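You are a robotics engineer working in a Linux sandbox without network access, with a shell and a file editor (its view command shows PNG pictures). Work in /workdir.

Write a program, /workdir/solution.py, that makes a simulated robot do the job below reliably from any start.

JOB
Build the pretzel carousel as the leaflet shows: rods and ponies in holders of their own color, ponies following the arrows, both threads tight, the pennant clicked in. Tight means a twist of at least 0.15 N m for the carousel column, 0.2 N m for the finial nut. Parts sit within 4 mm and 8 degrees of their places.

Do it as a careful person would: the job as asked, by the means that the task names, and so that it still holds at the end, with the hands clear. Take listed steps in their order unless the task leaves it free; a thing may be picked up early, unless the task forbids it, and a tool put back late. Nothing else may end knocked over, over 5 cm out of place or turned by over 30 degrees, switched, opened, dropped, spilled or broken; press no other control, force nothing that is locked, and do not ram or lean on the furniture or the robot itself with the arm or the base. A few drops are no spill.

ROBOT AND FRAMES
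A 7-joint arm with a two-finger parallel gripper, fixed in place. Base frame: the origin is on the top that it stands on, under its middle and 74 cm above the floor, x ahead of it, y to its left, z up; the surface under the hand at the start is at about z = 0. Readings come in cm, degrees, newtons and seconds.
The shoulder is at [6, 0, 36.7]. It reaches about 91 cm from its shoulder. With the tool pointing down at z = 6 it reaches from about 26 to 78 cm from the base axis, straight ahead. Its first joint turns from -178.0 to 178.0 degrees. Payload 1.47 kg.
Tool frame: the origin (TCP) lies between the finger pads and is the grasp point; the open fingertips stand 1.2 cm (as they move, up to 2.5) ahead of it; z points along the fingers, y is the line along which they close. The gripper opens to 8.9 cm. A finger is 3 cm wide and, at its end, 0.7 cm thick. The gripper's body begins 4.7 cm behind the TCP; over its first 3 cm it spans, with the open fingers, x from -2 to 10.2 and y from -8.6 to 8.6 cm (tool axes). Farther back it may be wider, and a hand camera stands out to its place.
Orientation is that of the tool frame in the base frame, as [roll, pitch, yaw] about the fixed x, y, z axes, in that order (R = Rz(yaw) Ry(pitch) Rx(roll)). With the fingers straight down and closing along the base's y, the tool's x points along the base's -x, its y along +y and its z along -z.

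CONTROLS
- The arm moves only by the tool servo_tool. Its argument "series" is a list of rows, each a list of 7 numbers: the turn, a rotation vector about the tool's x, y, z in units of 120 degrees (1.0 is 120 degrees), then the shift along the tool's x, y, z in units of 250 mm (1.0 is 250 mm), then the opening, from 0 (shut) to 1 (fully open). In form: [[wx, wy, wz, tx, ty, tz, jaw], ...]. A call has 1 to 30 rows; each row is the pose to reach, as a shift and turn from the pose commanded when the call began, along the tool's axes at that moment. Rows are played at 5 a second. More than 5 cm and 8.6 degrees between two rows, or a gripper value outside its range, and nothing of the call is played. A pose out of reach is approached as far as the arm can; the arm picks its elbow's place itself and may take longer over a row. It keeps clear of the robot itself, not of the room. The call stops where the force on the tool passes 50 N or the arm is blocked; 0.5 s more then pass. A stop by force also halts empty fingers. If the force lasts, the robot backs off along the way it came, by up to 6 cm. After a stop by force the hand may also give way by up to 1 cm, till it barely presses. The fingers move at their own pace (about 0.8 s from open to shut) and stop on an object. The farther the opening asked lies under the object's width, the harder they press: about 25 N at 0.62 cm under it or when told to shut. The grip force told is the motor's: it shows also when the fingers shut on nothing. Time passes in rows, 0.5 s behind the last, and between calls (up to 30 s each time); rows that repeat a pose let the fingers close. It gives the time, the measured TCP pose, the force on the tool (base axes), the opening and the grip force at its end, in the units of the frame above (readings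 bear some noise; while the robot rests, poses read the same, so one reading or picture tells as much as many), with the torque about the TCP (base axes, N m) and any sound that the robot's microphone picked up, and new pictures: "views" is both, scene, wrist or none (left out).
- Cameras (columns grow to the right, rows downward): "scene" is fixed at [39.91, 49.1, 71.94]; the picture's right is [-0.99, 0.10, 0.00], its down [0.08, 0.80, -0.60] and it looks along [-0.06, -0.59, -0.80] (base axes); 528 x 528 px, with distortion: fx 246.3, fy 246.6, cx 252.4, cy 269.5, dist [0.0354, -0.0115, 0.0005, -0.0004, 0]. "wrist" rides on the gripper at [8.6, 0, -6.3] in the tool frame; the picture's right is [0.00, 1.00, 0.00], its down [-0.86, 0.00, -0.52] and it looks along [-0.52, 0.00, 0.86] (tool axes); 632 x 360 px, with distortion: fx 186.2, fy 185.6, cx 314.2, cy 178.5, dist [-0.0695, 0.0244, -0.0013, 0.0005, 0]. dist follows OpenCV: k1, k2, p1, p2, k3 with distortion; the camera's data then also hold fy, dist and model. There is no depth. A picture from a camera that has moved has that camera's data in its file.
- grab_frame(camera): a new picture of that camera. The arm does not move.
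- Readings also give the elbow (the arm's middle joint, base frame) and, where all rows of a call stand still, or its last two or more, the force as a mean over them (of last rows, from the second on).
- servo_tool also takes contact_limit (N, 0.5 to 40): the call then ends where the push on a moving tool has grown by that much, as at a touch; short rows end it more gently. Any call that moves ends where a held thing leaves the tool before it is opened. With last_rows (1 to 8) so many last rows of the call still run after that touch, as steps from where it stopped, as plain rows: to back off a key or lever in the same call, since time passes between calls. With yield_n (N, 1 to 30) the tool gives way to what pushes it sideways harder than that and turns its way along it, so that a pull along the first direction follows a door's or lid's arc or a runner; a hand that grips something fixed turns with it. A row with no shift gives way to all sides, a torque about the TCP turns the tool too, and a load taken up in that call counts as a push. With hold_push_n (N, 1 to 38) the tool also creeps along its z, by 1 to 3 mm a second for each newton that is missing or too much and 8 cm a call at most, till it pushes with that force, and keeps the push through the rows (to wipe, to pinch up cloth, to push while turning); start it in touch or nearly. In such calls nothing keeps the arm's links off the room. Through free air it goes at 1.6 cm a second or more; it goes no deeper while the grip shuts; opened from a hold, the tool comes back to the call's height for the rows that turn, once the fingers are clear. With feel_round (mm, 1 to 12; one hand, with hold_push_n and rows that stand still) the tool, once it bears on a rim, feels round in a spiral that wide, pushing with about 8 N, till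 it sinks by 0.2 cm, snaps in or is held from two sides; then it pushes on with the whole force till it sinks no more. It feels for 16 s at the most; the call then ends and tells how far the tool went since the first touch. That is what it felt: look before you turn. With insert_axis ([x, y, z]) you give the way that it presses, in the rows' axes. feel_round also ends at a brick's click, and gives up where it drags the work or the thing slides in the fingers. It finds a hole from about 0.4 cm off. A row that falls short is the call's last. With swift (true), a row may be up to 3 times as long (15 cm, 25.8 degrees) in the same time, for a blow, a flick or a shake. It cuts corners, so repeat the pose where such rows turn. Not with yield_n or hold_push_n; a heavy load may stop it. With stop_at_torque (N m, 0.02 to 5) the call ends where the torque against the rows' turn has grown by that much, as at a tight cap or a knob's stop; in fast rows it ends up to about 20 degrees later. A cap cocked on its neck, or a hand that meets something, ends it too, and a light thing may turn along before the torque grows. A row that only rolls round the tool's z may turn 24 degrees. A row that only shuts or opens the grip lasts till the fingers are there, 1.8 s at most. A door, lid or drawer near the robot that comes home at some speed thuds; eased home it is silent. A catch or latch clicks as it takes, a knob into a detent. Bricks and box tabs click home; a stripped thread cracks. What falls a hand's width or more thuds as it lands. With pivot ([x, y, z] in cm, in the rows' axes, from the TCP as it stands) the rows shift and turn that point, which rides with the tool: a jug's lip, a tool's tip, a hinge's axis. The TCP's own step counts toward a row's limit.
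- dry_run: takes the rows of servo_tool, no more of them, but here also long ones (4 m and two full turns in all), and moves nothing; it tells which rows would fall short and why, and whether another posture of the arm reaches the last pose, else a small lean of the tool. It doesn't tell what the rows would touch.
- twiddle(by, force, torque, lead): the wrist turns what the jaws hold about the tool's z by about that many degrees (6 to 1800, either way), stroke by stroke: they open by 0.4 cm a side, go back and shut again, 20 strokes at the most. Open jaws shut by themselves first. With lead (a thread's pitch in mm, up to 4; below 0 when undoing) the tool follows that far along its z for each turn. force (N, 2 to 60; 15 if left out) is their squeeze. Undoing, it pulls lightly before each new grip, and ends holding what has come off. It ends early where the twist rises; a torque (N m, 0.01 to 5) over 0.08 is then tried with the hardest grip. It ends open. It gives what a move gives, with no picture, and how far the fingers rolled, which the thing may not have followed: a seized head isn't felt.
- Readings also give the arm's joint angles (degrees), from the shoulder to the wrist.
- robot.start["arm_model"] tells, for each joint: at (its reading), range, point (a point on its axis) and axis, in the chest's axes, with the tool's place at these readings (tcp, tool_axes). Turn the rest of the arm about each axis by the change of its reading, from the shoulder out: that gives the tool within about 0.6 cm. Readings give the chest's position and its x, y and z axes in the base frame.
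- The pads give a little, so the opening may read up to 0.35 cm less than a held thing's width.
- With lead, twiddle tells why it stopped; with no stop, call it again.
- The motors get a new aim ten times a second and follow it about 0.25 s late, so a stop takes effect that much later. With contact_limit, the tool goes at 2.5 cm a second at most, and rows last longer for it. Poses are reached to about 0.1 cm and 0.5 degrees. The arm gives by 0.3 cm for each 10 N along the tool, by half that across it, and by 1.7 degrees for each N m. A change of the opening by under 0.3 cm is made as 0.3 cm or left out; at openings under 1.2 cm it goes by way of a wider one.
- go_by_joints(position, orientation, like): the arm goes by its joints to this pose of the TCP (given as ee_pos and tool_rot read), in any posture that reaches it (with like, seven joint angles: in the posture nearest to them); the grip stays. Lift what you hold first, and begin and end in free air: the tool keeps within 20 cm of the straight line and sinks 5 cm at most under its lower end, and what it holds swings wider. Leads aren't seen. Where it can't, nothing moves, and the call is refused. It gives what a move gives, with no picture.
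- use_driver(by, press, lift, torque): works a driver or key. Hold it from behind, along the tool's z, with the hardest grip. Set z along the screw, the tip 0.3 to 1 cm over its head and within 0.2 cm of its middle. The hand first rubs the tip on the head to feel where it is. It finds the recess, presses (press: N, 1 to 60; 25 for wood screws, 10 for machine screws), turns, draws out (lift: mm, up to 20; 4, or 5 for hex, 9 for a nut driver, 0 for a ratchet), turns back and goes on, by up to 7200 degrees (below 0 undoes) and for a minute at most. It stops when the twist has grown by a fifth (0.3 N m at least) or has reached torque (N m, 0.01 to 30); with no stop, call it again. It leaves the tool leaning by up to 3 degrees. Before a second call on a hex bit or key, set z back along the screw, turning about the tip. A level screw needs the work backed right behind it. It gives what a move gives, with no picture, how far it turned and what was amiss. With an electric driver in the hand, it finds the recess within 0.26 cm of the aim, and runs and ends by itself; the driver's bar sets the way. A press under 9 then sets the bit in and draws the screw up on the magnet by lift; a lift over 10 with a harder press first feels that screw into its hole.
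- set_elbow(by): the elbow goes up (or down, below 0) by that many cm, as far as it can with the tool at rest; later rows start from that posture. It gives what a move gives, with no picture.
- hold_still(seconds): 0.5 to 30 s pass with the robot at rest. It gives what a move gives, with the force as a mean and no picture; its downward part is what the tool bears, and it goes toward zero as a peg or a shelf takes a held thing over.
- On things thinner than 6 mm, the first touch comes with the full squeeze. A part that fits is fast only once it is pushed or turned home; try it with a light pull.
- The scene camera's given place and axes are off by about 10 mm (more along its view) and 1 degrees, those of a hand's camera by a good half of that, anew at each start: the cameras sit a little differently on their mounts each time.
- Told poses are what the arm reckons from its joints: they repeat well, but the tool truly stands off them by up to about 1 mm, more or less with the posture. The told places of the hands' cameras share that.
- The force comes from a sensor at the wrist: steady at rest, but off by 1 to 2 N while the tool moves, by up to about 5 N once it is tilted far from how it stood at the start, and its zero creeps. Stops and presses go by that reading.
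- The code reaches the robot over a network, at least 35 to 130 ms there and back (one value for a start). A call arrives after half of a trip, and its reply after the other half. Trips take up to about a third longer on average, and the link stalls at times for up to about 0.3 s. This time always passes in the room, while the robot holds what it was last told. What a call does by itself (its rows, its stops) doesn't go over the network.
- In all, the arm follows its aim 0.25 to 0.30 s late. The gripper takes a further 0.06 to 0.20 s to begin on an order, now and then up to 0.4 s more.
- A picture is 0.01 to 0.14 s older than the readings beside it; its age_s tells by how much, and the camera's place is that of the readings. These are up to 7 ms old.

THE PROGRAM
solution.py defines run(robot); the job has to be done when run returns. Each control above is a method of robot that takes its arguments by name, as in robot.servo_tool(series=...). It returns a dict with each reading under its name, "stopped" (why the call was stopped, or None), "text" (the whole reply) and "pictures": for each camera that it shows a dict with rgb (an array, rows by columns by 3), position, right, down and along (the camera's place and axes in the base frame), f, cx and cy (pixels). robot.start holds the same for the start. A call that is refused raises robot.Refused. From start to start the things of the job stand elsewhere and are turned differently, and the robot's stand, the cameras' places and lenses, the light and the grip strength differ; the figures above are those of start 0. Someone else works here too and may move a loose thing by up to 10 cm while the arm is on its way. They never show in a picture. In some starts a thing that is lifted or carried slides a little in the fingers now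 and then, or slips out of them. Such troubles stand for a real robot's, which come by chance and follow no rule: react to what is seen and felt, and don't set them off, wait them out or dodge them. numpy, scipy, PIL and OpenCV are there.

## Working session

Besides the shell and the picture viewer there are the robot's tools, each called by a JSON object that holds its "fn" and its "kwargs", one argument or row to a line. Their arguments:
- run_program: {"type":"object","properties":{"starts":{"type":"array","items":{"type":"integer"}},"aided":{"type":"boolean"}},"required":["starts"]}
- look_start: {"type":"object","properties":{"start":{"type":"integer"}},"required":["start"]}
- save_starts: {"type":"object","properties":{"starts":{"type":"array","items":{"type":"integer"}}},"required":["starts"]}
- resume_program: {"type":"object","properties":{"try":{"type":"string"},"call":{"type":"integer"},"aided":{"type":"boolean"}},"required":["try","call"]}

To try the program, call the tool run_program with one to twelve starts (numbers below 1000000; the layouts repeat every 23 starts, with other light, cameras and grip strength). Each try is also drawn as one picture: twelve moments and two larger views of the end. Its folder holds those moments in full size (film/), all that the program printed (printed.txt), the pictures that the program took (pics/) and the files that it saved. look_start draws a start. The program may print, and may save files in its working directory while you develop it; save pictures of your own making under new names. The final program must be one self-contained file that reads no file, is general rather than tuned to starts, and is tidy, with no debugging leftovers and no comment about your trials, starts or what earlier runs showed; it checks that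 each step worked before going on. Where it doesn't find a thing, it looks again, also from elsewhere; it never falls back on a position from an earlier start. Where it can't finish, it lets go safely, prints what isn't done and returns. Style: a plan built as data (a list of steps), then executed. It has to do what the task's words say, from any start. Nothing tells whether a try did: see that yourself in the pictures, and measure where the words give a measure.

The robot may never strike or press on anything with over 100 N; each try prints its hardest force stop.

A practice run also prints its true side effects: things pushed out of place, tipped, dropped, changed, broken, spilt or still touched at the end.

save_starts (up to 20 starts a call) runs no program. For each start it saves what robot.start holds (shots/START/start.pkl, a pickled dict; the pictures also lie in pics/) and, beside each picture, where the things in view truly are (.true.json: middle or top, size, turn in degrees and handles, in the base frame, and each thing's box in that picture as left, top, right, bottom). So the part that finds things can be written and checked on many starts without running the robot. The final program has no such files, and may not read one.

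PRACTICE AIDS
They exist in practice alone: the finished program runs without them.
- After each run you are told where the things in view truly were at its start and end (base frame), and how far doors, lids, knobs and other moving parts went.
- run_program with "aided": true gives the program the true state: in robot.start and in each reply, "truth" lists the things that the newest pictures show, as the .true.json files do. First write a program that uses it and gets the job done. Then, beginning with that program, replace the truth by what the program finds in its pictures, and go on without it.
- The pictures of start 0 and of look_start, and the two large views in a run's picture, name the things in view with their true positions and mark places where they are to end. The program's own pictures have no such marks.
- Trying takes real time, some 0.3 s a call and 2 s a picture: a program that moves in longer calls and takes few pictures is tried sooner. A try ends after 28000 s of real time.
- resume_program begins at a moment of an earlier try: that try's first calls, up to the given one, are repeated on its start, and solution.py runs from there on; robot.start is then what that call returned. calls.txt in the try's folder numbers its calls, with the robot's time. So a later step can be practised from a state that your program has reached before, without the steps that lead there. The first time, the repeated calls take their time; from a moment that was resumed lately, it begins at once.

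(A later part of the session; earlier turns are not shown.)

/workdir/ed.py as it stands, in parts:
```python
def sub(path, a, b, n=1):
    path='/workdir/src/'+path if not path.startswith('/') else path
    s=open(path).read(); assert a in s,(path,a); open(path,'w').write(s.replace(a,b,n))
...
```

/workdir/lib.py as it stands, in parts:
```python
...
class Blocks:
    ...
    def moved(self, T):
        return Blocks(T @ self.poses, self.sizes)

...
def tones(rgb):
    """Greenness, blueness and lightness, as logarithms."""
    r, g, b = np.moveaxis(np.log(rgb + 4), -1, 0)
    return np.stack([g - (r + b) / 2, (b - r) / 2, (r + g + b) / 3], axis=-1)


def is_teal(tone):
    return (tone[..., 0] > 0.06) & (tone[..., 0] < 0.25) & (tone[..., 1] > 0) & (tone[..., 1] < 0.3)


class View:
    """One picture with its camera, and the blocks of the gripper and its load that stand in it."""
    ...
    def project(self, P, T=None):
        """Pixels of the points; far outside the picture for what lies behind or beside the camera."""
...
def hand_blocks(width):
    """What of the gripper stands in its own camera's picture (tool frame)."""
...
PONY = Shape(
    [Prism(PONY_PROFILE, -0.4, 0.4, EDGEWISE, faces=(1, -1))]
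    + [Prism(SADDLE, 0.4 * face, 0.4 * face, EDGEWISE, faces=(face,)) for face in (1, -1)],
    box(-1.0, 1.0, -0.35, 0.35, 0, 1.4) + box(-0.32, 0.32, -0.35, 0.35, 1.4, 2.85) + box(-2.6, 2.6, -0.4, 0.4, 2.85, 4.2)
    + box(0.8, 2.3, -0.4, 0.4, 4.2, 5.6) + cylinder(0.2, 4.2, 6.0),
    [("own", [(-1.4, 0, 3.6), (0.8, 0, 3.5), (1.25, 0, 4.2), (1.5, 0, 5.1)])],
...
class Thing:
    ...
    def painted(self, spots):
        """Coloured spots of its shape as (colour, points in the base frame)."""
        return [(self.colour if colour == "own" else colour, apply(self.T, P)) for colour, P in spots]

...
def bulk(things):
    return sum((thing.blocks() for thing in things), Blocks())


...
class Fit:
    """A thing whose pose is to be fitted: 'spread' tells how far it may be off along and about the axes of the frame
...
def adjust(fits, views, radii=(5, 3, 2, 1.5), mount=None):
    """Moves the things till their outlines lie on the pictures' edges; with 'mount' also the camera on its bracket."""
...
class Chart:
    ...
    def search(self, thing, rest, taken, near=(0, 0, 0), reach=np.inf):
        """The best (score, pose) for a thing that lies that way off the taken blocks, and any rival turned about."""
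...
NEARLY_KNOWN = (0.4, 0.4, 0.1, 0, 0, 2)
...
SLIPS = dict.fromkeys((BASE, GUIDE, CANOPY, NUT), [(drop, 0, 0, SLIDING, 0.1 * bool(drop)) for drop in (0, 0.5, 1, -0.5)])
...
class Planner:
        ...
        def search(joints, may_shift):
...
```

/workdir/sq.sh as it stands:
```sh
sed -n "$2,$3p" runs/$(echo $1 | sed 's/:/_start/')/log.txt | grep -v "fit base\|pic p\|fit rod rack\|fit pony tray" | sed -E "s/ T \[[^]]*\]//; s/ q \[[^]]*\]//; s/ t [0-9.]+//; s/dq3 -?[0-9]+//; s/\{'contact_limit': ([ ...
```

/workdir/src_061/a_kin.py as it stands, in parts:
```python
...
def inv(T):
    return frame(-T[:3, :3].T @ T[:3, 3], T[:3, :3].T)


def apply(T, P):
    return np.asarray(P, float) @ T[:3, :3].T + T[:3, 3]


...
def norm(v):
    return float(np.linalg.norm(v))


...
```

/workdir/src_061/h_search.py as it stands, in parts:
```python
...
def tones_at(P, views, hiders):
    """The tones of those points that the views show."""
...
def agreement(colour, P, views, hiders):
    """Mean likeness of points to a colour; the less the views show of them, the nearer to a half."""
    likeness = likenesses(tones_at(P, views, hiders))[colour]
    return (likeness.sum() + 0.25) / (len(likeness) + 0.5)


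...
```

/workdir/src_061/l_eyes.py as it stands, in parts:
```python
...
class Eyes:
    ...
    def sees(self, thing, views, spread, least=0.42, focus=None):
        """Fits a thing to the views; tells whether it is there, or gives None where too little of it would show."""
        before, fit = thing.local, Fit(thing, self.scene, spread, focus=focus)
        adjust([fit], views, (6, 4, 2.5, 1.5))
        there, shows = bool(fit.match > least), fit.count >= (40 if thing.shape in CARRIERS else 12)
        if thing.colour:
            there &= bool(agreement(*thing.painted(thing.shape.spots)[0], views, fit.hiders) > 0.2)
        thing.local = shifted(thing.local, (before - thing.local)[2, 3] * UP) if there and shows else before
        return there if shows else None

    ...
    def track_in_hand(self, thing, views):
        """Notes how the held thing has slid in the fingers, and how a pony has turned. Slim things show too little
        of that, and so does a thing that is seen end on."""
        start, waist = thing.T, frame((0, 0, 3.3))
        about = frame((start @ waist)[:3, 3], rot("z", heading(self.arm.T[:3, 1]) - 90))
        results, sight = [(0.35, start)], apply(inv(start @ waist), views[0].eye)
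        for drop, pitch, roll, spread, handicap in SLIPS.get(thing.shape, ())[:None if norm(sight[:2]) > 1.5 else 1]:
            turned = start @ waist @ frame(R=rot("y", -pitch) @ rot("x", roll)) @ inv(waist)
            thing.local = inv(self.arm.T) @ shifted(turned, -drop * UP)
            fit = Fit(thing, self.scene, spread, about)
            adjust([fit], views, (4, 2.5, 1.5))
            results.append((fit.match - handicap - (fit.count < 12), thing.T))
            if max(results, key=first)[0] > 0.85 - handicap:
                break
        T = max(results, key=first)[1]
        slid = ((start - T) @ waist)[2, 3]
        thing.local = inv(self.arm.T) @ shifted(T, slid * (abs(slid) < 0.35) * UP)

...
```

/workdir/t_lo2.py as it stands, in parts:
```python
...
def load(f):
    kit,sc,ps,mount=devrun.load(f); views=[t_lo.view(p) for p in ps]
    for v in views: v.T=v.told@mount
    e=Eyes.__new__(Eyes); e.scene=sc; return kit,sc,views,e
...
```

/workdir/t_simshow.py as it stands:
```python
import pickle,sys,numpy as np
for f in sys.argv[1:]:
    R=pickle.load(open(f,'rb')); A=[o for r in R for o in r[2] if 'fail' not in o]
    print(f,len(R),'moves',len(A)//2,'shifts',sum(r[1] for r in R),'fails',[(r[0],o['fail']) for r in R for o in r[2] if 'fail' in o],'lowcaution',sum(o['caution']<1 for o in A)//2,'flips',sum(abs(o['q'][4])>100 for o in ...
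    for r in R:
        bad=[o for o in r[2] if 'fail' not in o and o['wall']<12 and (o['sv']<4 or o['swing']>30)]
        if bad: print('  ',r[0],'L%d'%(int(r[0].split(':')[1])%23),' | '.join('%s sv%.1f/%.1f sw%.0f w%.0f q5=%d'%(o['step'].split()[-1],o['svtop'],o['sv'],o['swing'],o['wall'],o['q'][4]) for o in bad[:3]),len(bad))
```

```bash
cd /workdir && sed -n '1146,1162p;1440,1454p;1924,1936p' runs/064_start1066/log.txt | cut -c1-130; sed -n '1529,1567p' runs/064_start1066/log.txt | sed -E "s/ T \[[^]]*\]//; s/ F \[[^]]*\]//; s/ t [0-9.]+//; s/dq3 -?[0-9]+//; s/like\([^)]*\)//; s/\{'contact_limit': ([0-9.]+)\}/c\1/; s/, /,/g; s/ +/ /g; s/ q \[.*//" | cut -c1-140
```

```text
362 go_by  dq 0 like(17.4,34.3,0.9,93.0,-3.5,37.9,8.9) t 751.5 [69.3, 20.31, 21.48] [180.0, -15.0, 11.4] F [-0.9, -0.3, 0.8] T [0.
363 pic p088
   fit blue pony HELD n28 m0.68 [-0.    0.09 -0.05] [1.2 0.  0. ] | err [ 0.19 -0.01] z0 15.7/15.8 tilt 0 dyaw 0.4
   fit blue pony HELD n26 m0.73 [-0.    0.1  -0.05] [ 0.1 -0.   0. ] | err [ 0.22 -0.  ] z0 15.7/15.8 tilt 0 dyaw 0.4
   fit blue pony HELD n28 m0.68 [ 0.    0.09 -0.01] [ 1.2 -0.   0. ] | err [0.25 0.  ] z0 15.8/15.8 tilt 0 dyaw 0.6
   fit blue pony HELD n29 m0.72 [0.   0.09 0.04] [ 0.9 -0.  -0. ] | err [0.28 0.01] z0 16.0/15.8 tilt 0 dyaw 0.7
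   fit blue pony HELD n25 m0.64 [-0.    0.08  0.05] [1.7 0.  0. ] | err [ 0.19 -0.01] z0 15.3/15.8 tilt 0 dyaw 0.4
   fit blue pony HELD n29 m0.66 [0.   0.08 0.05] [1.5 0.  0. ] | err [ 0.22 -0.01] z0 15.3/15.8 tilt 0 dyaw 0.6
   fit blue pony HELD n25 m0.84 [0.   0.08 0.06] [ 1.2 -0.  -0. ] | err [0.25 0.  ] z0 15.4/15.8 tilt 0 dyaw 0.7
   fit blue pony HELD n25 m0.72 [ 0.    0.07 -0.01] [ 1.1 -0.  -0. ] | err [0.28 0.02] z0 15.4/15.8 tilt 0 dyaw 0.8
   fit blue pony HELD n30 m0.70 [-0.    0.08 -0.18] [-0.  -0.1 -0. ] | err [0.19 0.01] z0 16.2/15.8 tilt 0 dyaw 0.4
   fit blue pony HELD n33 m0.67 [0.   0.1  0.05] [0.5 0.  0. ] | err [ 0.22 -0.01] z0 16.4/15.8 tilt 0 dyaw 0.5
   fit blue pony HELD n32 m0.62 [0.   0.11 0.01] [ 0.7 -0.  -0. ] | err [ 0.25 -0.  ] z0 16.4/15.8 tilt 0 dyaw 0.6
   fit blue pony HELD n29 m0.72 [-0.    0.09  0.02] [ 0.4 -0.   0. ] | err [0.28 0.02] z0 16.5/15.8 tilt 0 dyaw 0.5
   fit blue pony HELD n28 m0.68 [-0.01  0.09 -0.09] [1.3 0.4 0. ] | err [ 0.2  -0.01] z0 15.7/15.8 tilt 0 dyaw 0.4
   fit pony tray  n292 m0.77 [0.05 0.16 0.1 ] [-0.  -0.  -0.2] 
## seat the blue pony: things don't stand as planned [836s]
   fit yellow pony HELD n26 m0.58 [0.   0.09 0.08] [-0.  0. -0.] | err [ 0.3  -0.05] z0 15.9/15.8 tilt 0 dyaw 0.5
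   fit yellow pony HELD n26 m0.73 [-0.    0.08 -0.04] [-0.1 -0.1 -0. ] | err [ 0.33 -0.04] z0 15.8/15.8 tilt 0 dyaw 0.5
   fit yellow pony HELD n27 m0.78 [0.   0.09 0.03] [ 0.3 -0.  -0. ] | err [ 0.37 -0.05] z0 15.9/15.8 tilt 0 dyaw 0.6
   fit yellow pony HELD n30 m0.77 [-0.    0.08  0.08] [-0.1  0.  -0. ] | err [ 0.39 -0.02] z0 16.1/15.8 tilt 0 dyaw 0.5
   fit yellow pony HELD n26 m0.62 [-0.    0.07 -0.05] [0.8 0.  0. ] | err [ 0.3  -0.05] z0 15.3/15.8 tilt 0 dyaw 0.5
   fit yellow pony HELD n27 m0.67 [-0.    0.08 -0.06] [0.9 0.  0. ] | err [ 0.34 -0.06] z0 15.3/15.8 tilt 0 dyaw 0.6
   fit yellow pony HELD n25 m0.72 [ 0.    0.08 -0.02] [ 0.8 -0.  -0. ] | err [ 0.37 -0.04] z0 15.4/15.8 tilt 0 dyaw 0.7
   fit yellow pony HELD n25 m0.64 [-0.    0.07 -0.06] [0.8 0.  0. ] | err [ 0.39 -0.02] z0 15.4/15.8 tilt 0 dyaw 0.8
   fit yellow pony HELD n29 m0.69 [-0.    0.09 -0.13] [-0.1 -0.   0. ] | err [ 0.31 -0.06] z0 16.3/15.8 tilt 0 dyaw 0.5
   fit yellow pony HELD n26 m0.65 [-0.    0.05 -0.17] [-1. -0.  0.] | err [ 0.33 -0.01] z0 16.3/15.8 tilt 0 dyaw 0.4
   fit yellow pony HELD n30 m0.70 [ 0.    0.07 -0.01] [-0.6  0.   0. ] | err [ 0.36 -0.03] z0 16.5/15.8 tilt 0 dyaw 0.4
   fit yellow pony HELD n28 m0.68 [0.   0.08 0.03] [-0.4  0.  -0. ] | err [ 0.39 -0.03] z0 16.6/15.8 tilt 0 dyaw 0.4
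   fit yellow pony HELD n24 m0.67 [0.04 0.09 0.2 ] [ 0.   1.6 -0. ] | err [ 0.28 -0.06] z0 16.0/15.8 tilt 0 dyaw 0.5
   fit pony tray  n344 m0.81 [-0.1  -0.04  0.11] [-0. -0. -0.] 
## seat the yellow pony: things don't stand as planned [1017s]
   fit purple pony HELD n27 m0.74 [ 0.   -0.07  0.01] [-0.6 -0.   0. ] | err [ 0.32 -0.04] z0 4.6/4.5 tilt 2 dyaw -0.3
   fit purple pony HELD n28 m0.79 [-0.   -0.07  0.04] [-0.9 -0.   0. ] | err [ 0.35 -0.02] z0 4.7/4.5 tilt 2 dyaw -0.4
   fit purple pony HELD n26 m0.73 [ 0.   -0.07  0.07] [-0.2  0.   0. ] | err [ 0.26 -0.04] z0 4.1/4.5 tilt 2 dyaw -0.1
   fit purple pony HELD n29 m0.72 [ 0.   -0.08  0.07] [-0.5  0.   0. ] | err [ 0.29 -0.03] z0 4.1/4.5 tilt 2 dyaw -0.2
   fit purple pony HELD n27 m0.74 [ 0.   -0.07  0.03] [-0.6 -0.   0. ] | err [ 0.32 -0.02] z0 4.1/4.5 tilt 2 dyaw -0.3
   fit purple pony HELD n25 m0.64 [-0.   -0.08  0.01] [-0.6 -0.   0. ] | err [ 0.35 -0.01] z0 4.2/4.5 tilt 2 dyaw -0.3
   fit purple pony HELD n28 m0.61 [-0.   -0.05 -0.13] [-1. -0.  0.] | err [ 0.27 -0.07] z0 5.0/4.5 tilt 2 dyaw -0.1
   fit purple pony HELD n33 m0.64 [ 0.   -0.04 -0.  ] [-0.6 -0.   0. ] | err [ 0.3  -0.07] z0 5.1/4.5 tilt 2 dyaw -0.2
   fit purple pony HELD n32 m0.62 [ 0.   -0.06  0.01] [-1.  0.  0.] | err [ 0.33 -0.05] z0 5.2/4.5 tilt 2 dyaw -0.4
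   fit purple pony HELD n31 m0.65 [-0.   -0.07 -0.03] [-1.2  0.   0. ] | err [ 0.35 -0.04] z0 5.2/4.5 tilt 2 dyaw -0.5
   fit purple pony HELD n26 m0.58 [ 0.01 -0.05  0.21] [-1.2  1.1  0. ] | err [ 0.26 -0.06] z0 4.7/4.5 tilt 2 dyaw -0.1
   fit pony tray  n332 m0.77 [-0.08  0.01  0.19] [-0.   0.   0.1] 
## seat the purple pony: things don't stand as planned [1249s]
## seat the yellow pony: things don't stand as planned [1030s]
448 servo n11 d11.30 [69.86,20.45,21.55] [-179.7,-3.0,11.1] w 0.81
449 go_by dq 0 [44.04,5.64,9.82] [159.8,14.9,-29.8] w 0.81
450 servo c3.0 n26 d9.74 [44.06,5.65,5.33] [159.9,15.0,-29.7] w 0.81
 ['stopped in row 13: TOUCH']
451 servo n2 d0.15 [44.06,5.63,5.53] [159.9,14.9,-29.7] w 0.81
452 servo n1 d0.00 [44.06,5.63,5.52] [159.9,14.9,-29.7] w 2.05
453 servo n7 d6.34 [43.98,5.65,11.88] [159.9,14.9,-29.7] w 2.05
454 go_by dq 2 [40.09,0.12,20.97] [180.0,0.2,-120.1] w 2.05
455 pic p110
456 go_by dq 1 [48.9,5.17,21.02] [-179.9,0.2,0.0] w 2.05
457 pic p111
458 go_by dq 0 [40.17,10.22,20.97] [-180.0,0.2,120.0] w 2.05
459 pic p112
 locate yellow pony 3 conv 0.78 tilt 90 | at [44.1,6.9,0.4] err [ 0.13 -0.07 -0. ] tilt 90
460 servo n1 d0.00 [40.18,10.22,20.96] [180.0,0.1,119.9] w 6.48
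461 go_by dq 0 [44.71,7.01,17.93] [179.8,5.1,21.7] w 6.48
462 pic p113
 fit yellow pony n84 m0.82 [ 0.05 0.08 -0.01] [-0. -0. -0.4] | err [ 0.18 -0. ] z0 0.4/0.0 tilt 90 dyaw 0.4
463 servo c7.0 n5 d11.90 [44.67,7.05,6.01] [179.9,5.2,21.3] w 6.48
464 pic p114
 fit yellow pony n81 m0.83 [-0.08 -0.08 -0.03] [ 0. -0. 0.5] | err [ 0.1 -0.06] z0 0.4/0.0 tilt 90 dyaw 0.9
## seat the yellow pony: the yellow pony is not where it was [1076s]
465 servo n11 d11.90 [44.67,7.07,17.92] [179.8,5.1,21.3] w 6.48
466 go_by dq 3 [43.49,1.01,18.15] [180.0,0.0,-100.2] w 6.48
467 pic p115
468 go_by dq 4 [50.38,6.75,18.09] [179.9,0.3,0.3] w 6.48
469 pic p116
470 go_by dq 12 [41.59,11.77,18.11] [179.9,0.1,120.2] w 6.48
471 pic p117
 locate yellow pony 3 conv 0.79 tilt 90 | at [44.1,6.9,0.4] err [ 0.16 -0.05 -0. ] tilt 90
472 servo n1 d0.00 [41.61,11.77,18.11] [179.9,0.1,120.1] w 6.48
473 go_by dq 7 [44.75,7.04,17.92] [-179.9,5.1,22.3] w 6.48
474 pic p118
 fit yellow pony n84 m0.79 [0.02 0.02 0. ] [-0. 0. -0.6] | err [ 0.19 -0.06] z0 0.4/0.0 tilt 90 dyaw 0.8
475 servo c7.0 n5 d11.90 [44.74,7.03,5.98] [-179.9,5.1,21.9] w 6.48
476 pic p119
 fit yellow pony n81 m0.81 [-0.09 -0.03 -0.02] [ 0. -0. 0.] | err [ 0.1 -0.09] z0 0.4/0.0 tilt 90 dyaw 0.9
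## seat the yellow pony: the yellow pony is not where it was [1104s]
```

```bash
cd /workdir && cat src/c_view.py | sed -n 1,105p; grep -n "def agreement" -A14 src/*.py | cut -d- -f3- | cut -c1-140; ls runs/064_start1066 | grep -E "p114|p119"; sed -n '1975,1982p' runs/064_start1066/log.txt | cut -c1-120
```

```text
# ---------------------------------------------------------------- pictures

ROD_COLOURS = ("pink", "white")
PONY_COLOURS = ("blue", "yellow", "purple")

# Relative to the table top: the two ends of a stretch in (greenness, blueness), and bounds of lightness.
COLOURS = {"table": ((0.0, 0.02), (-0.015, -0.05), -9, 9),
           "white": ((-0.11, -0.08), (-0.16, -0.21), -0.15, 9),
           "pink": ((-0.27, -0.2), (-0.48, -0.33), -0.5, 9),
           "brown": ((-0.15, -0.25), (-0.17, -0.47), -9, -0.25),
           "wood": ((-0.05, -0.3), (-0.05, -0.43), -0.7, 9),
           "brass": ((0.02, -0.43), (0.32, -0.85), -9, 9),
           "yellow": ((0.14, -0.56), (0.32, -0.85), -9, 9),
           "blue": ((-0.11, 0.04), (-0.07, 0.2), -9, 9),
           "purple": ((-0.3, -0.08), (-0.48, -0.04), -9, 9),
           "green": ((0.12, 0.03), (0.45, 0.35), -9, 9),
           "dark": ((-0.13, -0.1), (-0.15, -0.15), -9, -0.7)}
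MIXED = {"candy": ROD_COLOURS, "paint": PONY_COLOURS + ("brass",), "baked": ("brown", "wood")}


def likenesses(tone):
    """From 0 to 1 for each named colour: how well tones, taken relative to the table's, agree with it."""
    apart = {}
    for colour, (a, b, darkest, lightest) in COLOURS.items():
        d, stretch = tone[..., :2] - np.float32(a), np.float32(b) - np.float32(a)
        d -= np.clip(d @ stretch / (stretch @ stretch), 0, 1)[..., None] * stretch
        beyond = np.maximum(0, np.maximum(darkest - tone[..., 2], tone[..., 2] - lightest))
        apart[colour] = (d[..., 0] ** 2 + d[..., 1] ** 2) / 0.045 ** 2 + (beyond / 0.12) ** 2
    nearest = np.min(list(apart.values()), axis=0)
    likeness = {colour: np.exp(0.44 * nearest - 0.5 * d) for colour, d in apart.items()}
    return likeness | {name: np.max([likeness[c] for c in colours], axis=0) for name, colours in MIXED.items()}


def tones(rgb):
    """Greenness, blueness and lightness, as logarithms."""
    r, g, b = np.moveaxis(np.log(rgb + 4), -1, 0)
    return np.stack([g - (r + b) / 2, (b - r) / 2, (r + g + b) / 3], axis=-1)


def is_teal(tone):
    return (tone[..., 0] > 0.06) & (tone[..., 0] < 0.25) & (tone[..., 1] > 0) & (tone[..., 1] < 0.3)


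class View:
    """One picture with its camera, and the blocks of the gripper and its load that stand in it."""

    def __init__(self, picture, mount=np.eye(4), gripper=Blocks(), load=Blocks(), teal_before=(0.13, 0.11, 4.85)):
        self.rgb = np.asarray(picture["rgb"])
        u, _, vt = np.linalg.svd(np.array([picture["right"], picture["down"], picture["along"]], float).T)
        self.told = frame(picture["position"], u @ vt)
        self.T = self.told @ mount
        self.focal = np.array([picture["f"], picture.get("fy", picture["f"])], float)
        self.centre = np.array([picture["cx"], picture["cy"]], float)
        self.dist = np.array(picture.get("dist", np.zeros(5)), float)
        self.gripper, self.hand = gripper, gripper + load
        self.smooth = cv2.GaussianBlur(np.float32(self.rgb), (0, 0), 0.6)
        tone = tones(self.smooth)
        teal = is_teal(tone)
        self.teal = np.median(tone[teal], axis=0) if teal.mean() > 0.05 else teal_before
        self.tone = (tone - self.teal).astype(np.float32)

    @property
    def eye(self):
        return self.T[:3, 3]

    def colours(self):
        return {colour: np.uint8(255 * likeness) for colour, likeness in likenesses(self.tone).items()}

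    def likeness(self, colour):
        return self.colours[colour] / np.float32(255)

    def project(self, P, T=None):
        """Pixels of the points; far outside the picture for what lies behind or beside the camera."""
        q = apply(inv(self.T if T is None else T), P)
        depth = np.maximum(q[..., 2], 1e-3)
        x, y = np.clip(q[..., 0] / depth, -2.4, 2.4), np.clip(q[..., 1] / depth, -1.6, 1.6)
        k1, k2, p1, p2, k3 = self.dist[:5]
        r2 = x * x + y * y
        gain = 1 + r2 * (k1 + r2 * (k2 + r2 * k3))
        uv = np.stack([x * gain + 2 * p1 * x * y + p2 * (r2 + 2 * x * x),
                       y * gain + p1 * (r2 + 2 * y * y) + 2 * p2 * x * y], axis=-1) * self.focal + self.centre
        return np.where(((q[..., 2] > 1e-3) & (np.abs(x) < 2.4) & (np.abs(y) < 1.6))[..., None], uv, -1e3)

    def inside(self, uv, border=3):
        rows, columns = self.rgb.shape[:2]
        return ((uv >= border) & (uv < np.array([columns, rows]) - 1 - border)).all(axis=-1)

    def rays(self, uv):
        camera = np.array([[self.focal[0], 0, self.centre[0]], [0, self.focal[1], self.centre[1]], [0, 0, 1]])
        n = cv2.undistortPointsIter(np.asarray(uv, float).reshape(-1, 1, 2), camera, self.dist, None, None,
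                                    (cv2.TERM_CRITERIA_COUNT, 20, 0)).reshape(-1, 2)
        return np.c_[n, np.ones(len(n))] @ self.T[:3, :3].T


def sample(image, uv):
    """Values of an image at the pixels uv (any shape), interpolated."""
    flat_uv = uv.reshape(-1, 2).astype(np.float32)
    n = len(flat_uv)
    padded = np.zeros((n // 1000 + 1, 1000, 2), np.float32)
    padded.reshape(-1, 2)[:n] = flat_uv
    out = cv2.remap(image, padded, None, cv2.INTER_LINEAR, borderMode=cv2.BORDER_REPLICATE)
    return out.reshape((-1,) + image.shape[2:])[:n].reshape(uv.shape[:-1] + image.shape[2:])


src/h_search.py:28:def agreement(colour, P, views, hiders):
    """Mean likeness of points to a colour; the less the views show of them, the nearer to a half."""
    likeness = likenesses(tones_at(P, views, hiders))[colour]
    return (likeness.sum() + 0.25) / (len(likeness) + 0.5)


def clear_of(hiders, view):
    """A picture that is 1 where the view shows neither the hand nor the hiders."""
    rows, columns = view.rgb.shape[:2]
    rays = view.rays(grid(np.arange(2, columns, 4), np.arange(2, rows, 4))[..., :2])
    ends = view.eye + rays * (view.eye[2] / np.maximum(-rays[:, 2:], 0.2))
    hidden = (view.hand + hiders).hides(view.eye, ends, 0.4).reshape(-1, len(range(2, rows, 4))).T
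    return cv2.resize(1 - hidden.astype(np.float32), (columns, rows))


p114.pkl
p119.pkl
   fit purple pony  n81 m0.83 [-0.12  0.02 -0.04] [-0.   0.  -0.1] | err [ 0.08 -0.06] z0 0.4/0.0 tilt 90 dyaw -0.6
564 servo {'contact_limit': 7.0} n2 d2.50 dq3 1 t 1162.9 [44.54, 4.34, 3.47] [-179.8, 5.0, -20.3] F [0.1, 0.2, 1.2] T [-
565 servo {'contact_limit': 4.0} n4 d1.00 dq3 0 t 1164.2 [44.61, 4.36, 2.45] [-179.8, 5.0, -20.3] F [-0.1, 0.1, 1.2] T [
566 servo  n1 d0.00 dq3 -0 t 1165.7 [44.6, 4.35, 2.47] [-179.8, 5.0, -20.8] F [-0.1, 0.2, 1.3] T [-0.03, 0.02, 0.0] w 5.
567 servo  n2 d1.00 dq3 -0 t 1166.7 [44.52, 4.34, 3.48] [-179.8, 4.9, -20.8] F [-0.1, -0.2, 0.8] T [0.02, -0.01, -0.01] 
568 servo  n14 d14.40 dq3 -2 t 1168.6 [44.62, 4.39, 11.85] [-179.7, 4.7, -20.8] F [0.6, -0.2, 1.5] T [0.02, 0.06, 0.0] w
    ['stopped in row 8: the held thing left the tool']
## seat the purple pony: the purple pony is not where it was [1307s]
```

```bash
cd /workdir && sed -n 1,28p src/h_search.py; cat t_held.py | head -30; grep -n "def grab_frame" -A8 dev.py; cat > t_q.py <<'E'
import pickle,devrun,cv2
from lib import *
d='runs/064_start1066/'; ims=[]
for n in (113,114):
    e=devrun.load(d+'s%03d.pkl'%n); p=pickle.load(open(d+'p%03d.pkl'%n,'rb')); pic=p.get('pic',p)
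    v=View(pic,e.mount,hand_blocks(e.arm.width).moved(e.arm.T),bulk(e.arm.guests)); t=[t for t in e.scene.things if t.shape is PONY and not t.host][0]
    f=Fit(t,e.scene,NEARLY_KNOWN); adjust([f],[v],(6,4,2.5,1.5)); c,P=t.painted(t.shape.spots)[0]
    print(n,v.teal,is_teal(tones(v.smooth)).mean(),agreement(c,P,[v],f.hiders),np.round(tones_at(P,[v],f.hiders)[:4],2))
    im=v.rgb.copy()
    for u in v.project(P): cv2.circle(im,tuple(u.astype(int)),1,(255,0,0))
    ims.append(im)
cv2.imwrite('v/a.png',np.hstack(ims)[...,::-1])
E
python3 t_q.py
```

```text
# ---------------------------------------------------------------- finding things by their colours

CELL = 0.5
BORDER = 70


def colour_spots(things):
    """The things' coloured points that show from above, in groups of one colour (base frame)."""
    spots = collections.defaultdict(list)
    for thing in things:
        cover = bulk(other for other in things if other is not thing)
        for k, (colour, P) in enumerate(thing.painted(thing.shape.spots + thing.marks)):
            shown = ~cover.hides(thing.T[:3, 3] + 500 * UP, P + 0.3 * UP)
            if shown.any() and not (colour == "green" and thing.host):
                spots[colour, thing.name, k].append(P[shown])
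    return [(key[0], np.concatenate(P)) for key, P in spots.items()]


def tones_at(P, views, hiders):
    """The tones of those points that the views show."""
    seen = []
    for view in views:
        uv = view.project(P)
        seen.append(sample(view.tone, uv[view.inside(uv) & ~(hiders + view.hand).hides(view.eye, P, 0.1)]))
    return np.concatenate(seen)


def agreement(colour, P, views, hiders):
import sys; sys.path.insert(0,'/workdir')
from dv import *
import devrun,os
def held_cases(runs):
    out=[]
    for d in runs:
        for f in sorted(glob.glob(d+'/s[0-9]*.pkl')):
            e=devrun.load(f)
            if e.arm.guests: out.append((d,f[-7:-4],e.arm.guests[0].name))
    return out
def case(d,n):
    e=devrun.load(d+'/s%s.pkl'%n); v=pview(d+'/p%s.pkl'%n,e.mount); return e,v,e.arm.guests[0]
if not os.path.exists('held032.pkl'): pickle.dump(held_cases(rdir('032')),open('held032.pkl','wb'))
CASES=pickle.load(open('held032.pkl','rb'))
if __name__=='__main__':
    K=70; xs=np.arange(-3.2,3.2,1/K); zs=np.arange(6.6,-0.6,-1/K); acc={1:[],-1:[]}
    for d,n,name in CASES:
        if name!='pony': continue
        e,v,t=case(d,n); eye=apply(inv(t.T),v.eye)
        if e.arm.width<3 or t.T[2,3]<4 or abs(eye[2]-3.5)>5.5: continue
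        s=int(np.sign(eye[1])); P=np.stack(np.broadcast_arrays(xs[None],0.4*s,zs[:,None]),-1)
        uv=v.project(apply(t.T,P)); im=sample(v.smooth,uv); g=np.sqrt(sum((cv2.Sobel(np.log(im+4),cv2.CV_32F,*a,ksize=5)**2).sum(2) for a in((1,0),(0,1))))
        acc[s].append((im,g,sample(v.likeness(t.colour),uv))); print(d[-7:],n,t.colour,eye.round(1),end=' | ')
    ims=[]
    for s in acc:
        if not acc[s]: continue
        g=np.median([a[1] for a in acc[s]],0); im=np.repeat(np.uint8(255*np.clip(g/np.percentile(g,98),0,1))[...,None],3,2)
        for x in np.arange(-3,3.1,1): cv2.line(im,(int((x+3.2)*K),0),(int((x+3.2)*K),999),(90,50,0),1)
        for z in range(0,7): cv2.line(im,(0,int((6.6-z)*K)),(999,int((6.6-z)*K)),(90,50,0),1)
        cv2.polylines(im,[np.int32([((x+3.2)*K,(6.6-z)*K) for x,z in PONY_PROFILE])],True,(0,0,255),1)
113 [0.17035699 0.08654845 4.835111  ] 0.39380274261603376 0.9397425 [[ 0.18 -0.61  0.18]
 [ 0.17 -0.59  0.19]
 [ 0.19 -0.61  0.16]
 [ 0.21 -0.64  0.14]]
114 [0.17108297 0.08343267 4.808604  ] 0.5803577707454289 0.07397385 [[ 0.08 -0.48  0.26]
 [ 0.02 -0.4   0.38]
 [ 0.03 -0.4   0.35]
 [ 0.04 -0.42  0.29]]
```

View /workdir/v/a.png

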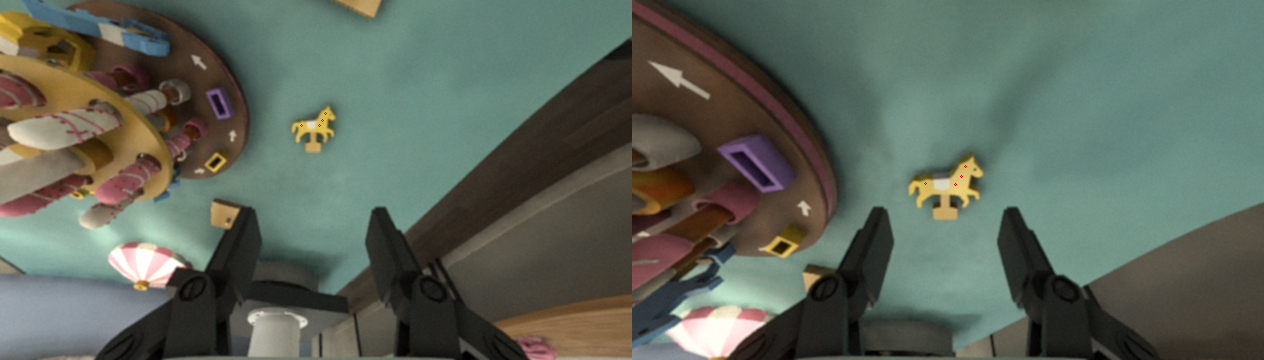

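```bash
cd /workdir && cat > t_narrow.py <<'E'
import glob,re,numpy as np,collections
from lib import SLIPS,PONY
S=SLIPS[PONY]; R=[]
for d in sorted(glob.glob('runs/0[4-6]*')):
    if int(d[5:8])<47: continue
    try: L=open(d+'/log.txt').read().split('\n')
    except FileNotFoundError: continue
    g=[];w=0;c=0
    for l in L:
        k=re.search(r'pony HELD n(\d+) m([\d.]+).*z0 ([-\d.]+)/([-\d.]+) tilt (\d+)',l)
        if k: g.append(list(map(float,k.groups()))); continue
        if g:
            g=np.array(g); sc=g[:,1]-[s[4] for s in S[:len(g)]]-(g[:,0]<12); i=int(np.argmax(sc))
            R.append((d[5:].replace('_start',':'),c,w,int(g[0,0]),g[0,1],i,S[i][:3],g[i,1],round(g[0,2]-g[0,3],1),round(g[i,2]-g[0,3],1),g[0,4])); g=[]
        k=re.search(r'^(\d+) .* w ([\d.]+) q',l)
        if k: c=int(k.group(1)); w=float(k.group(2))
print(len(R),'narrow',sum(r[2]<2 for r in R),'count pct',np.percentile([r[3] for r in R if r[2]<2],[5,50,95]),np.percentile([r[3] for r in R if r[2]>2],[1,5,50,95]))
print('narrow first match',np.percentile([r[4] for r in R if r[2]<2],[0,5,25,50,75]))
for r in R:
    if r[2]<2 and (r[5] or abs(r[8])>.35 or 3<r[10]<86): print(*r)
print('wide with alt chosen',sum(r[2]>2 and r[5]>0 for r in R),'of',sum(r[2]>2 for r in R))
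E
python3 t_narrow.py; cat /tmp/bash_jobs.1000/43f30d22e7bb/std*
```

```text
794 narrow 63 count pct [16. 37. 44.] [63.3 67.  75.  82. ]
narrow first match [0.5   0.584 0.69  0.75  0.775]
047:1025 413 0.79 18 0.56 16 (-0.9, 0, 0) 0.88 -0.2 0.6 0.0
047:1025 415 0.79 16 0.81 0 (0, 0, 0) 0.81 0.7 0.7 3.0
047:1025 419 0.79 16 0.75 0 (0, 0, 0) 0.75 0.7 0.7 3.0
047:1025 421 0.79 16 0.75 0 (0, 0, 0) 0.75 0.7 0.7 3.0
047:1025 426 0.79 16 0.81 0 (0, 0, 0) 0.81 0.7 0.7 4.0
047:1025 431 0.79 16 0.81 0 (0, 0, 0) 0.81 0.7 0.7 3.0
047:1025 436 0.79 16 0.75 0 (0, 0, 0) 0.75 0.7 0.7 3.0
047:1025 441 0.79 16 0.75 0 (0, 0, 0) 0.75 0.7 0.7 3.0
047:1025 445 0.79 16 0.88 0 (0, 0, 0) 0.88 0.7 0.7 3.0
047:1025 447 0.79 16 0.75 0 (0, 0, 0) 0.75 0.7 0.7 4.0
047:1025 451 0.79 16 0.88 0 (0, 0, 0) 0.88 0.7 0.7 3.0
047:1025 453 0.79 16 0.75 4 (0.5, 0, 0) 0.88 0.7 0.4 3.0
051:2313 460 0.79 38 0.58 4 (0.5, 0, 0) 0.75 0.0 -0.5 1.0
051:2313 465 0.79 36 0.72 0 (0, 0, 0) 0.72 -0.6 -0.6 0.0
051:2313 470 0.79 40 0.65 10 (-0.6, 12, 0) 0.85 -0.6 0.3 1.0
051:2313 474 0.79 34 0.79 0 (0, 0, 0) 0.79 0.9 0.9 12.0
051:2313 476 0.79 34 0.79 0 (0, 0, 0) 0.79 0.8 0.8 12.0
059:2318 554 1.99 73 0.64 0 (0, 0, 0) 0.64 0.4 0.4 90.0
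064:1066 362 0.81 28 0.68 6 (0.5, 12, 0) 0.84 -0.1 -0.4 0.0
064:1066 365 0.81 24 0.5 8 (-0.6, 0, 0) 0.82 0.1 0.7 12.0
064:1066 367 0.81 25 0.72 0 (0, 0, 0) 0.72 0.7 0.7 12.0
064:1066 371 0.81 25 0.76 0 (0, 0, 0) 0.76 0.8 0.8 12.0
064:1066 373 0.81 26 0.69 2 (0, 12, 0) 0.8 0.8 0.8 12.0
064:1066 441 0.81 26 0.58 2 (0, 12, 0) 0.78 0.1 0.1 0.0
064:1066 444 0.81 30 0.63 0 (0, 0, 0) 0.63 0.5 0.5 12.0
064:1066 446 0.81 27 0.67 3 (0, 18, 0) 0.81 0.4 0.6 12.0
064:1066 542 0.81 26 0.65 3 (0, 18, 0) 0.79 0.1 0.2 2.0
064:1066 545 0.81 29 0.69 10 (-0.6, 12, 0) 0.83 0.7 1.4 18.0
wide with alt chosen 20 of 731
runs/047_start1025 runs/047_start1026 runs/047_start1029 runs/047_start1031 runs/047_start1034 runs/050_start1012 runs/050_start1014 runs/050_start1016 runs/050_start1019 runs/050_start1022 runs/050_start1031 runs/051_start2300 runs/051_start2302 runs/051_start2306 runs/051_start2312 runs/051_start2313 runs/051_start2314 runs/051_start2317 runs/051_start2318 runs/051_start2319 runs/051_start2322 runs/059_start1036 runs/059_start1039 runs/059_start1040 runs/059_start1042 runs/059_start2312 runs/059_start2317 runs/059_start2318 runs/059_start2322 runs/064_start1053 runs/064_start1059 runs/064_start1066 runs/064_start1067 
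```

```bash
cd /workdir && cat > e1.py <<'E'
from ed import sub, between
sub('l_eyes.py','''        of that, and so does a thing that is seen end on."""''','''        of that, and so does a thing that is seen end on, or a pony that is seen edge on."""''')
sub('l_eyes.py','''        results, sight = [(0.35, start)], apply(inv(start @ waist), views[0].eye)
        for drop, pitch, roll, spread, handicap in SLIPS.get(thing.shape, ())[:None if norm(sight[:2]) > 1.5 else 1]:''','''        results, sight = [(0.35, start)], apply(inv(start @ waist), views[0].eye) * (thing.shape is not PONY, 1, 0)
        for drop, pitch, roll, spread, handicap in SLIPS.get(thing.shape, ())[:None if norm(sight) > 1.5 else 1]:''')
sub('l_eyes.py','''        """Fits a thing to the views; tells whether it is there, or gives None where too little of it would show."""''','''        """Fits a thing to the views; tells whether it is there, or gives None where too little of it would show.
        A pony's whole outline is proof enough, whatever a sheen makes of its colour."""''')
sub('l_eyes.py','''        if thing.colour:
            there &=''','''        if thing.colour and not (thing.shape is PONY and fit.match > 0.75 and fit.count > 60):
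            there &=''')
E
python3 e1.py; grep -rn "leant" runs/06[23]*/printed.txt runs/047_start1034/log.txt | cut -c1-420 | head; sed -n 1,60p dev.py | cut -c1-220
```

```text
runs/062_start1067/printed.txt:10:the forearm leant on something, up to 123 N
runs/047_start1034/log.txt:1596:    ['the forearm leant on something, up to 68 N', 'stopped in row 5: the arm was blocked (forearm on something outside)']
runs/047_start1034/log.txt:1812:    ['the forearm leant on something, up to 56 N', 'stopped in row 6: the arm was blocked (forearm on something outside)']
# development wrapper: logs every call and keeps every picture
import sys; sys.path.insert(0,'/workdir')
import pickle, time, numpy as np
SKIP=('time','ee_pos','tool_rot','contact_force','torque','gripper_width','gripper_force','joint angles','elbow','chest position','chest axes',"joints allow a turn about the tool's z of",'stops so far','mean force','hard
def P(*a):
    with open('log.txt','a') as f: print(*a,file=f)
class Spy:
    def __init__(s,r): s.r=r; s.start=r.start; s.Refused=r.Refused; s.last=r.start; s.n=0; s.calls=0; s.truth=None
    def __getattr__(s,name):
        def f(**k):
            s.calls+=1
            try: l=getattr(s.r,name)(**k)
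            except s.Refused as e: s.calls-=1; P(s.calls,name,'REFUSED',e,{a:np.round(b,1).tolist() for a,b in k.items() if a in('position','orientation','like')}); raise
            if name=='grab_frame':
                d=dict(l['pictures'][k['camera']]); d.update(ee_pos=s.last['ee_pos'],tool_rot=s.last['tool_rot'],w=s.last['gripper_width'],q=s.last['joint angles'],truth=l.get('truth'))
                s.truth=l.get('truth'); pickle.dump(d,open('p%03d.pkl'%s.n,'wb')); P(s.calls,'pic p%03d'%s.n); s.n+=1
                return l
            o={a:(np.round(b,2).tolist() if not isinstance(b,str) else b) for a,b in k.items() if a not in('series','views','position','orientation','like')}
            q=np.array(l['joint angles']); ex=''
            if 'like' in k: ex='dq %.0f like(%s)'%(np.abs(q-k['like']).max(),','.join('%.1f'%x for x in k['like']))
            elif 'series' in k: ex='n%d d%.2f dq3 %.0f'%(len(k['series']),25*np.linalg.norm(k['series'][-1][3:6]),q[2]-s.last['joint angles'][2])
            P(s.calls,name[:5],o or '',ex,'t',l['time'],l['ee_pos'],l['tool_rot'],'F',l['contact_force'],'T',l['torque'],'w',l['gripper_width'],'q',[round(x) for x in q])
            t=[x for x in l['text'].split('\n') if x.split(':')[0] not in SKIP]
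            if t: P('   ',[x.replace('the force on the tool changed by as much as was asked','TOUCH').split('; the commanded')[0] for x in t])
            s.last=l
            return l
        return f
```

```bash
cd /workdir && python3 t_simshow.py sim0.pkl
```

```text
sim0.pkl 32 moves 570 shifts 11 fails [('050:1031', 'pennant')] lowcaution 0 flips 92 sv<4 190 top<4 94 swing>30 58 wall<5 101 time 1547
   047:1025 L13 column sv4.4/2.3 sw15 w3 q5=-105 | pony sv2.8/2.8 sw1 w6 q5=-7 | nut sv9.7/1.7 sw0 w8 q5=0 3
   047:1026 L14 pony sv5.7/1.1 sw2 w7 q5=29 | pony sv2.8/1.9 sw19 w6 q5=27 | pony sv6.6/2.6 sw52 w5 q5=-114 7
   047:1029 L17 pony sv6.4/3.3 sw44 w5 q5=-115 | pony sv5.8/1.0 sw49 w11 q5=-121 | pony sv7.9/2.7 sw16 w9 q5=26 8
   047:1031 L19 guide sv2.3/2.3 sw17 w5 q5=57 | guide sv2.0/2.0 sw6 w11 q5=-56 | pony sv3.3/3.1 sw9 w5 q5=-114 10
   047:1034 L22 pony sv2.4/2.4 sw16 w5 q5=4 | pony sv1.3/1.3 sw6 w11 q5=104 | pony sv2.4/2.4 sw5 w9 q5=102 8
   050:1012 L0 column sv2.6/1.7 sw15 w5 q5=-97 | nut sv3.6/3.5 sw25 w9 q5=-45 2
   050:1022 L10 nut sv8.4/3.4 sw53 w5 q5=-122 1
   051:2300 L0 column sv2.2/2.0 sw24 w6 q5=-91 | pony sv7.2/3.4 sw4 w11 q5=-23 | pony sv4.9/1.7 sw49 w11 q5=-123 5
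   051:2302 L2 pony sv8.7/0.6 sw8 w7 q5=-51 1
   051:2306 L6 nut sv3.8/2.9 sw33 w10 q5=-41 1
   051:2312 L12 pony sv6.2/0.5 sw2 w9 q5=-34 | nut sv3.2/3.2 sw19 w8 q5=-53 2
   051:2313 L13 pony sv2.8/2.8 sw1 w6 q5=-7 | nut sv9.7/1.7 sw0 w8 q5=0 2
   051:2314 L14 pony sv5.6/1.1 sw7 w7 q5=26 | pony sv2.7/1.9 sw20 w6 q5=28 | pony sv4.1/4.0 sw10 w8 q5=-124 8
   051:2317 L17 pony sv6.4/3.3 sw44 w5 q5=-115 | pony sv1.9/1.9 sw16 w11 q5=-82 | pony sv7.8/2.8 sw15 w9 q5=25 8
   051:2318 L18 rod sv11.1/4.0 sw11 w3 q5=19 | pony sv1.2/1.2 sw27 w11 q5=37 | pony sv4.8/0.6 sw8 w11 q5=155 9
   051:2319 L19 pony sv3.3/3.1 sw10 w4 q5=-114 | pony sv3.1/2.1 sw21 w4 q5=115 | pony sv6.8/4.1 sw40 w9 q5=-113 8
   051:2322 L22 pony sv8.5/3.4 sw7 w8 q5=-21 | pony sv2.9/2.9 sw4 w8 q5=-107 | pony sv6.4/2.4 sw52 w9 q5=-115 9
   059:1036 L1 pony sv1.8/1.8 sw14 w10 q5=47 | pony sv3.5/3.4 sw8 w6 q5=120 | pony sv1.1/1.1 sw28 w8 q5=-53 6
   059:1039 L4 pony sv6.2/2.8 sw45 w9 q5=-116 | pony sv7.5/1.4 sw11 w8 q5=-56 | pony sv1.5/1.5 sw13 w12 q5=-85 7
   059:1040 L5 guide sv2.4/2.4 sw15 w5 q5=56 | guide sv2.3/2.3 sw5 w10 q5=-70 | pony sv4.1/1.0 sw4 w4 q5=-69 8
   059:1042 L7 pony sv7.6/2.7 sw15 w8 q5=-25 | pony sv2.2/2.2 sw5 w9 q5=119 2
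   059:2312 L12 pony sv6.1/0.9 sw3 w9 q5=118 | nut sv3.2/3.2 sw19 w8 q5=-53 2
   059:2317 L17 pony sv6.4/3.3 sw44 w5 q5=-115 | pony sv1.9/1.9 sw16 w11 q5=-83 | pony sv7.8/2.8 sw15 w9 q5=25 8
   059:2318 L18 rod sv11.1/4.0 sw11 w3 q5=19 | pony sv1.2/1.2 sw27 w11 q5=37 | pony sv4.8/0.6 sw8 w11 q5=155 9
   059:2322 L22 pony sv8.5/3.4 sw7 w8 q5=-21 | pony sv2.9/2.9 sw4 w8 q5=-107 | pony sv6.4/2.4 sw52 w9 q5=-115 9
   064:1053 L18 rod sv11.1/4.0 sw11 w3 q5=19 | pony sv2.6/1.2 sw40 w11 q5=9 | pony sv4.8/0.6 sw7 w11 q5=154 9
   064:1059 L1 pony sv1.8/1.8 sw15 w10 q5=48 | pony sv3.5/3.3 sw8 w6 q5=120 | pony sv1.1/1.1 sw27 w9 q5=-52 6
   064:1066 L8 pony sv4.0/3.4 sw5 w12 q5=68 1
   064:1067 L9 pony sv3.5/3.0 sw62 w5 q5=-89 | pony sv2.3/1.2 sw49 w10 q5=11 | pony sv2.6/2.6 sw3 w6 q5=20 3
```

```bash
cd /workdir && python3 - <<'E'
import pickle,numpy as np
o=pickle.load(open('fore.pkl','rb'))
for x in sorted(o,key=lambda x:x['gap'])[:14]: print(*['%s=%s'%kv for kv in x.items()])
E
export OMP_NUM_THREADS=1 OPENBLAS_NUM_THREADS=1; SET='LEAST_SLACK[4]=25' timeout 3000 python3 t_sim.py sim1.pkl $(ls -d runs/0{47,50,51,59,64}_*) > sim1.out 2>&1 &
sleep 1
```

```text
at=047:1034@675 dq=35 slack=13.0 gap=-1.6 real=-1.6 sv=3.76 swing=66.0 err=1.0 q=[-46, 0, -25, 139, -162, -30, -52]
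at=047:1034@737 dq=30 slack=13.0 gap=-1.1 real=-1.5 sv=3.76 swing=73.0 err=6.0 q=[-41, 0, -30, 138, -162, -31, -52]
at=047:1029@614 dq=16 slack=9.0 gap=-0.0 real=-0.2 sv=2.8 swing=79.0 err=2.0 q=[-27, 1, -44, 139, -166, -26, -32]
at=059:2318@328 dq=4 slack=-49.0 gap=2.1 real=2.8 sv=5.91 swing=59.0 err=78.0 q=[86, -31, -56, 160, 121, -45, 100]
at=064:1066@660 dq=2 slack=35.0 gap=2.1 real=2.2 sv=8.29 swing=1.0 err=2.0 q=[75, 15, 31, 143, -16, 41, 4]
at=059:1039@317 dq=1 slack=6.0 gap=2.3 real=2.5 sv=4.59 swing=16.0 err=1.0 q=[1, 35, -45, 175, 14, -52, 42]
at=059:1039@524 dq=1 slack=6.0 gap=2.4 real=2.5 sv=4.55 swing=16.0 err=3.0 q=[2, 34, -45, 175, 15, -50, 42]
at=059:1042@243 dq=2 slack=17.0 gap=2.4 real=6.0 sv=11.87 swing=5.0 err=2.0 q=[-85, -34, -3, 154, 15, 85, 30]
at=064:1053@191 dq=1 slack=12.0 gap=2.4 real=3.4 sv=11.17 swing=6.0 err=1.0 q=[-20, -39, 3, 161, 20, 56, 91]
at=051:2313@536 dq=2 slack=34.0 gap=2.5 real=3.3 sv=8.45 swing=5.0 err=1.0 q=[72, 13, 34, 118, -6, 66, 9]
at=051:2322@374 dq=2 slack=26.0 gap=2.5 real=2.6 sv=6.73 swing=42.0 err=2.0 q=[11, 36, -99, 146, -113, -53, -101]
at=059:1042@265 dq=1 slack=13.0 gap=2.5 real=6.0 sv=11.17 swing=2.0 err=1.0 q=[-56, -37, 2, 160, -17, 82, -32]
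at=064:1067@235 dq=2 slack=14.0 gap=2.5 real=6.0 sv=11.83 swing=2.0 err=1.0 q=[-62, -36, -1, 153, 5, 77, 20]
at=047:1029@533 dq=1 slack=8.0 gap=2.6 real=3.5 sv=4.97 swing=9.0 err=3.0 q=[33, 38, -29, 173, 27, -54, 40]
```

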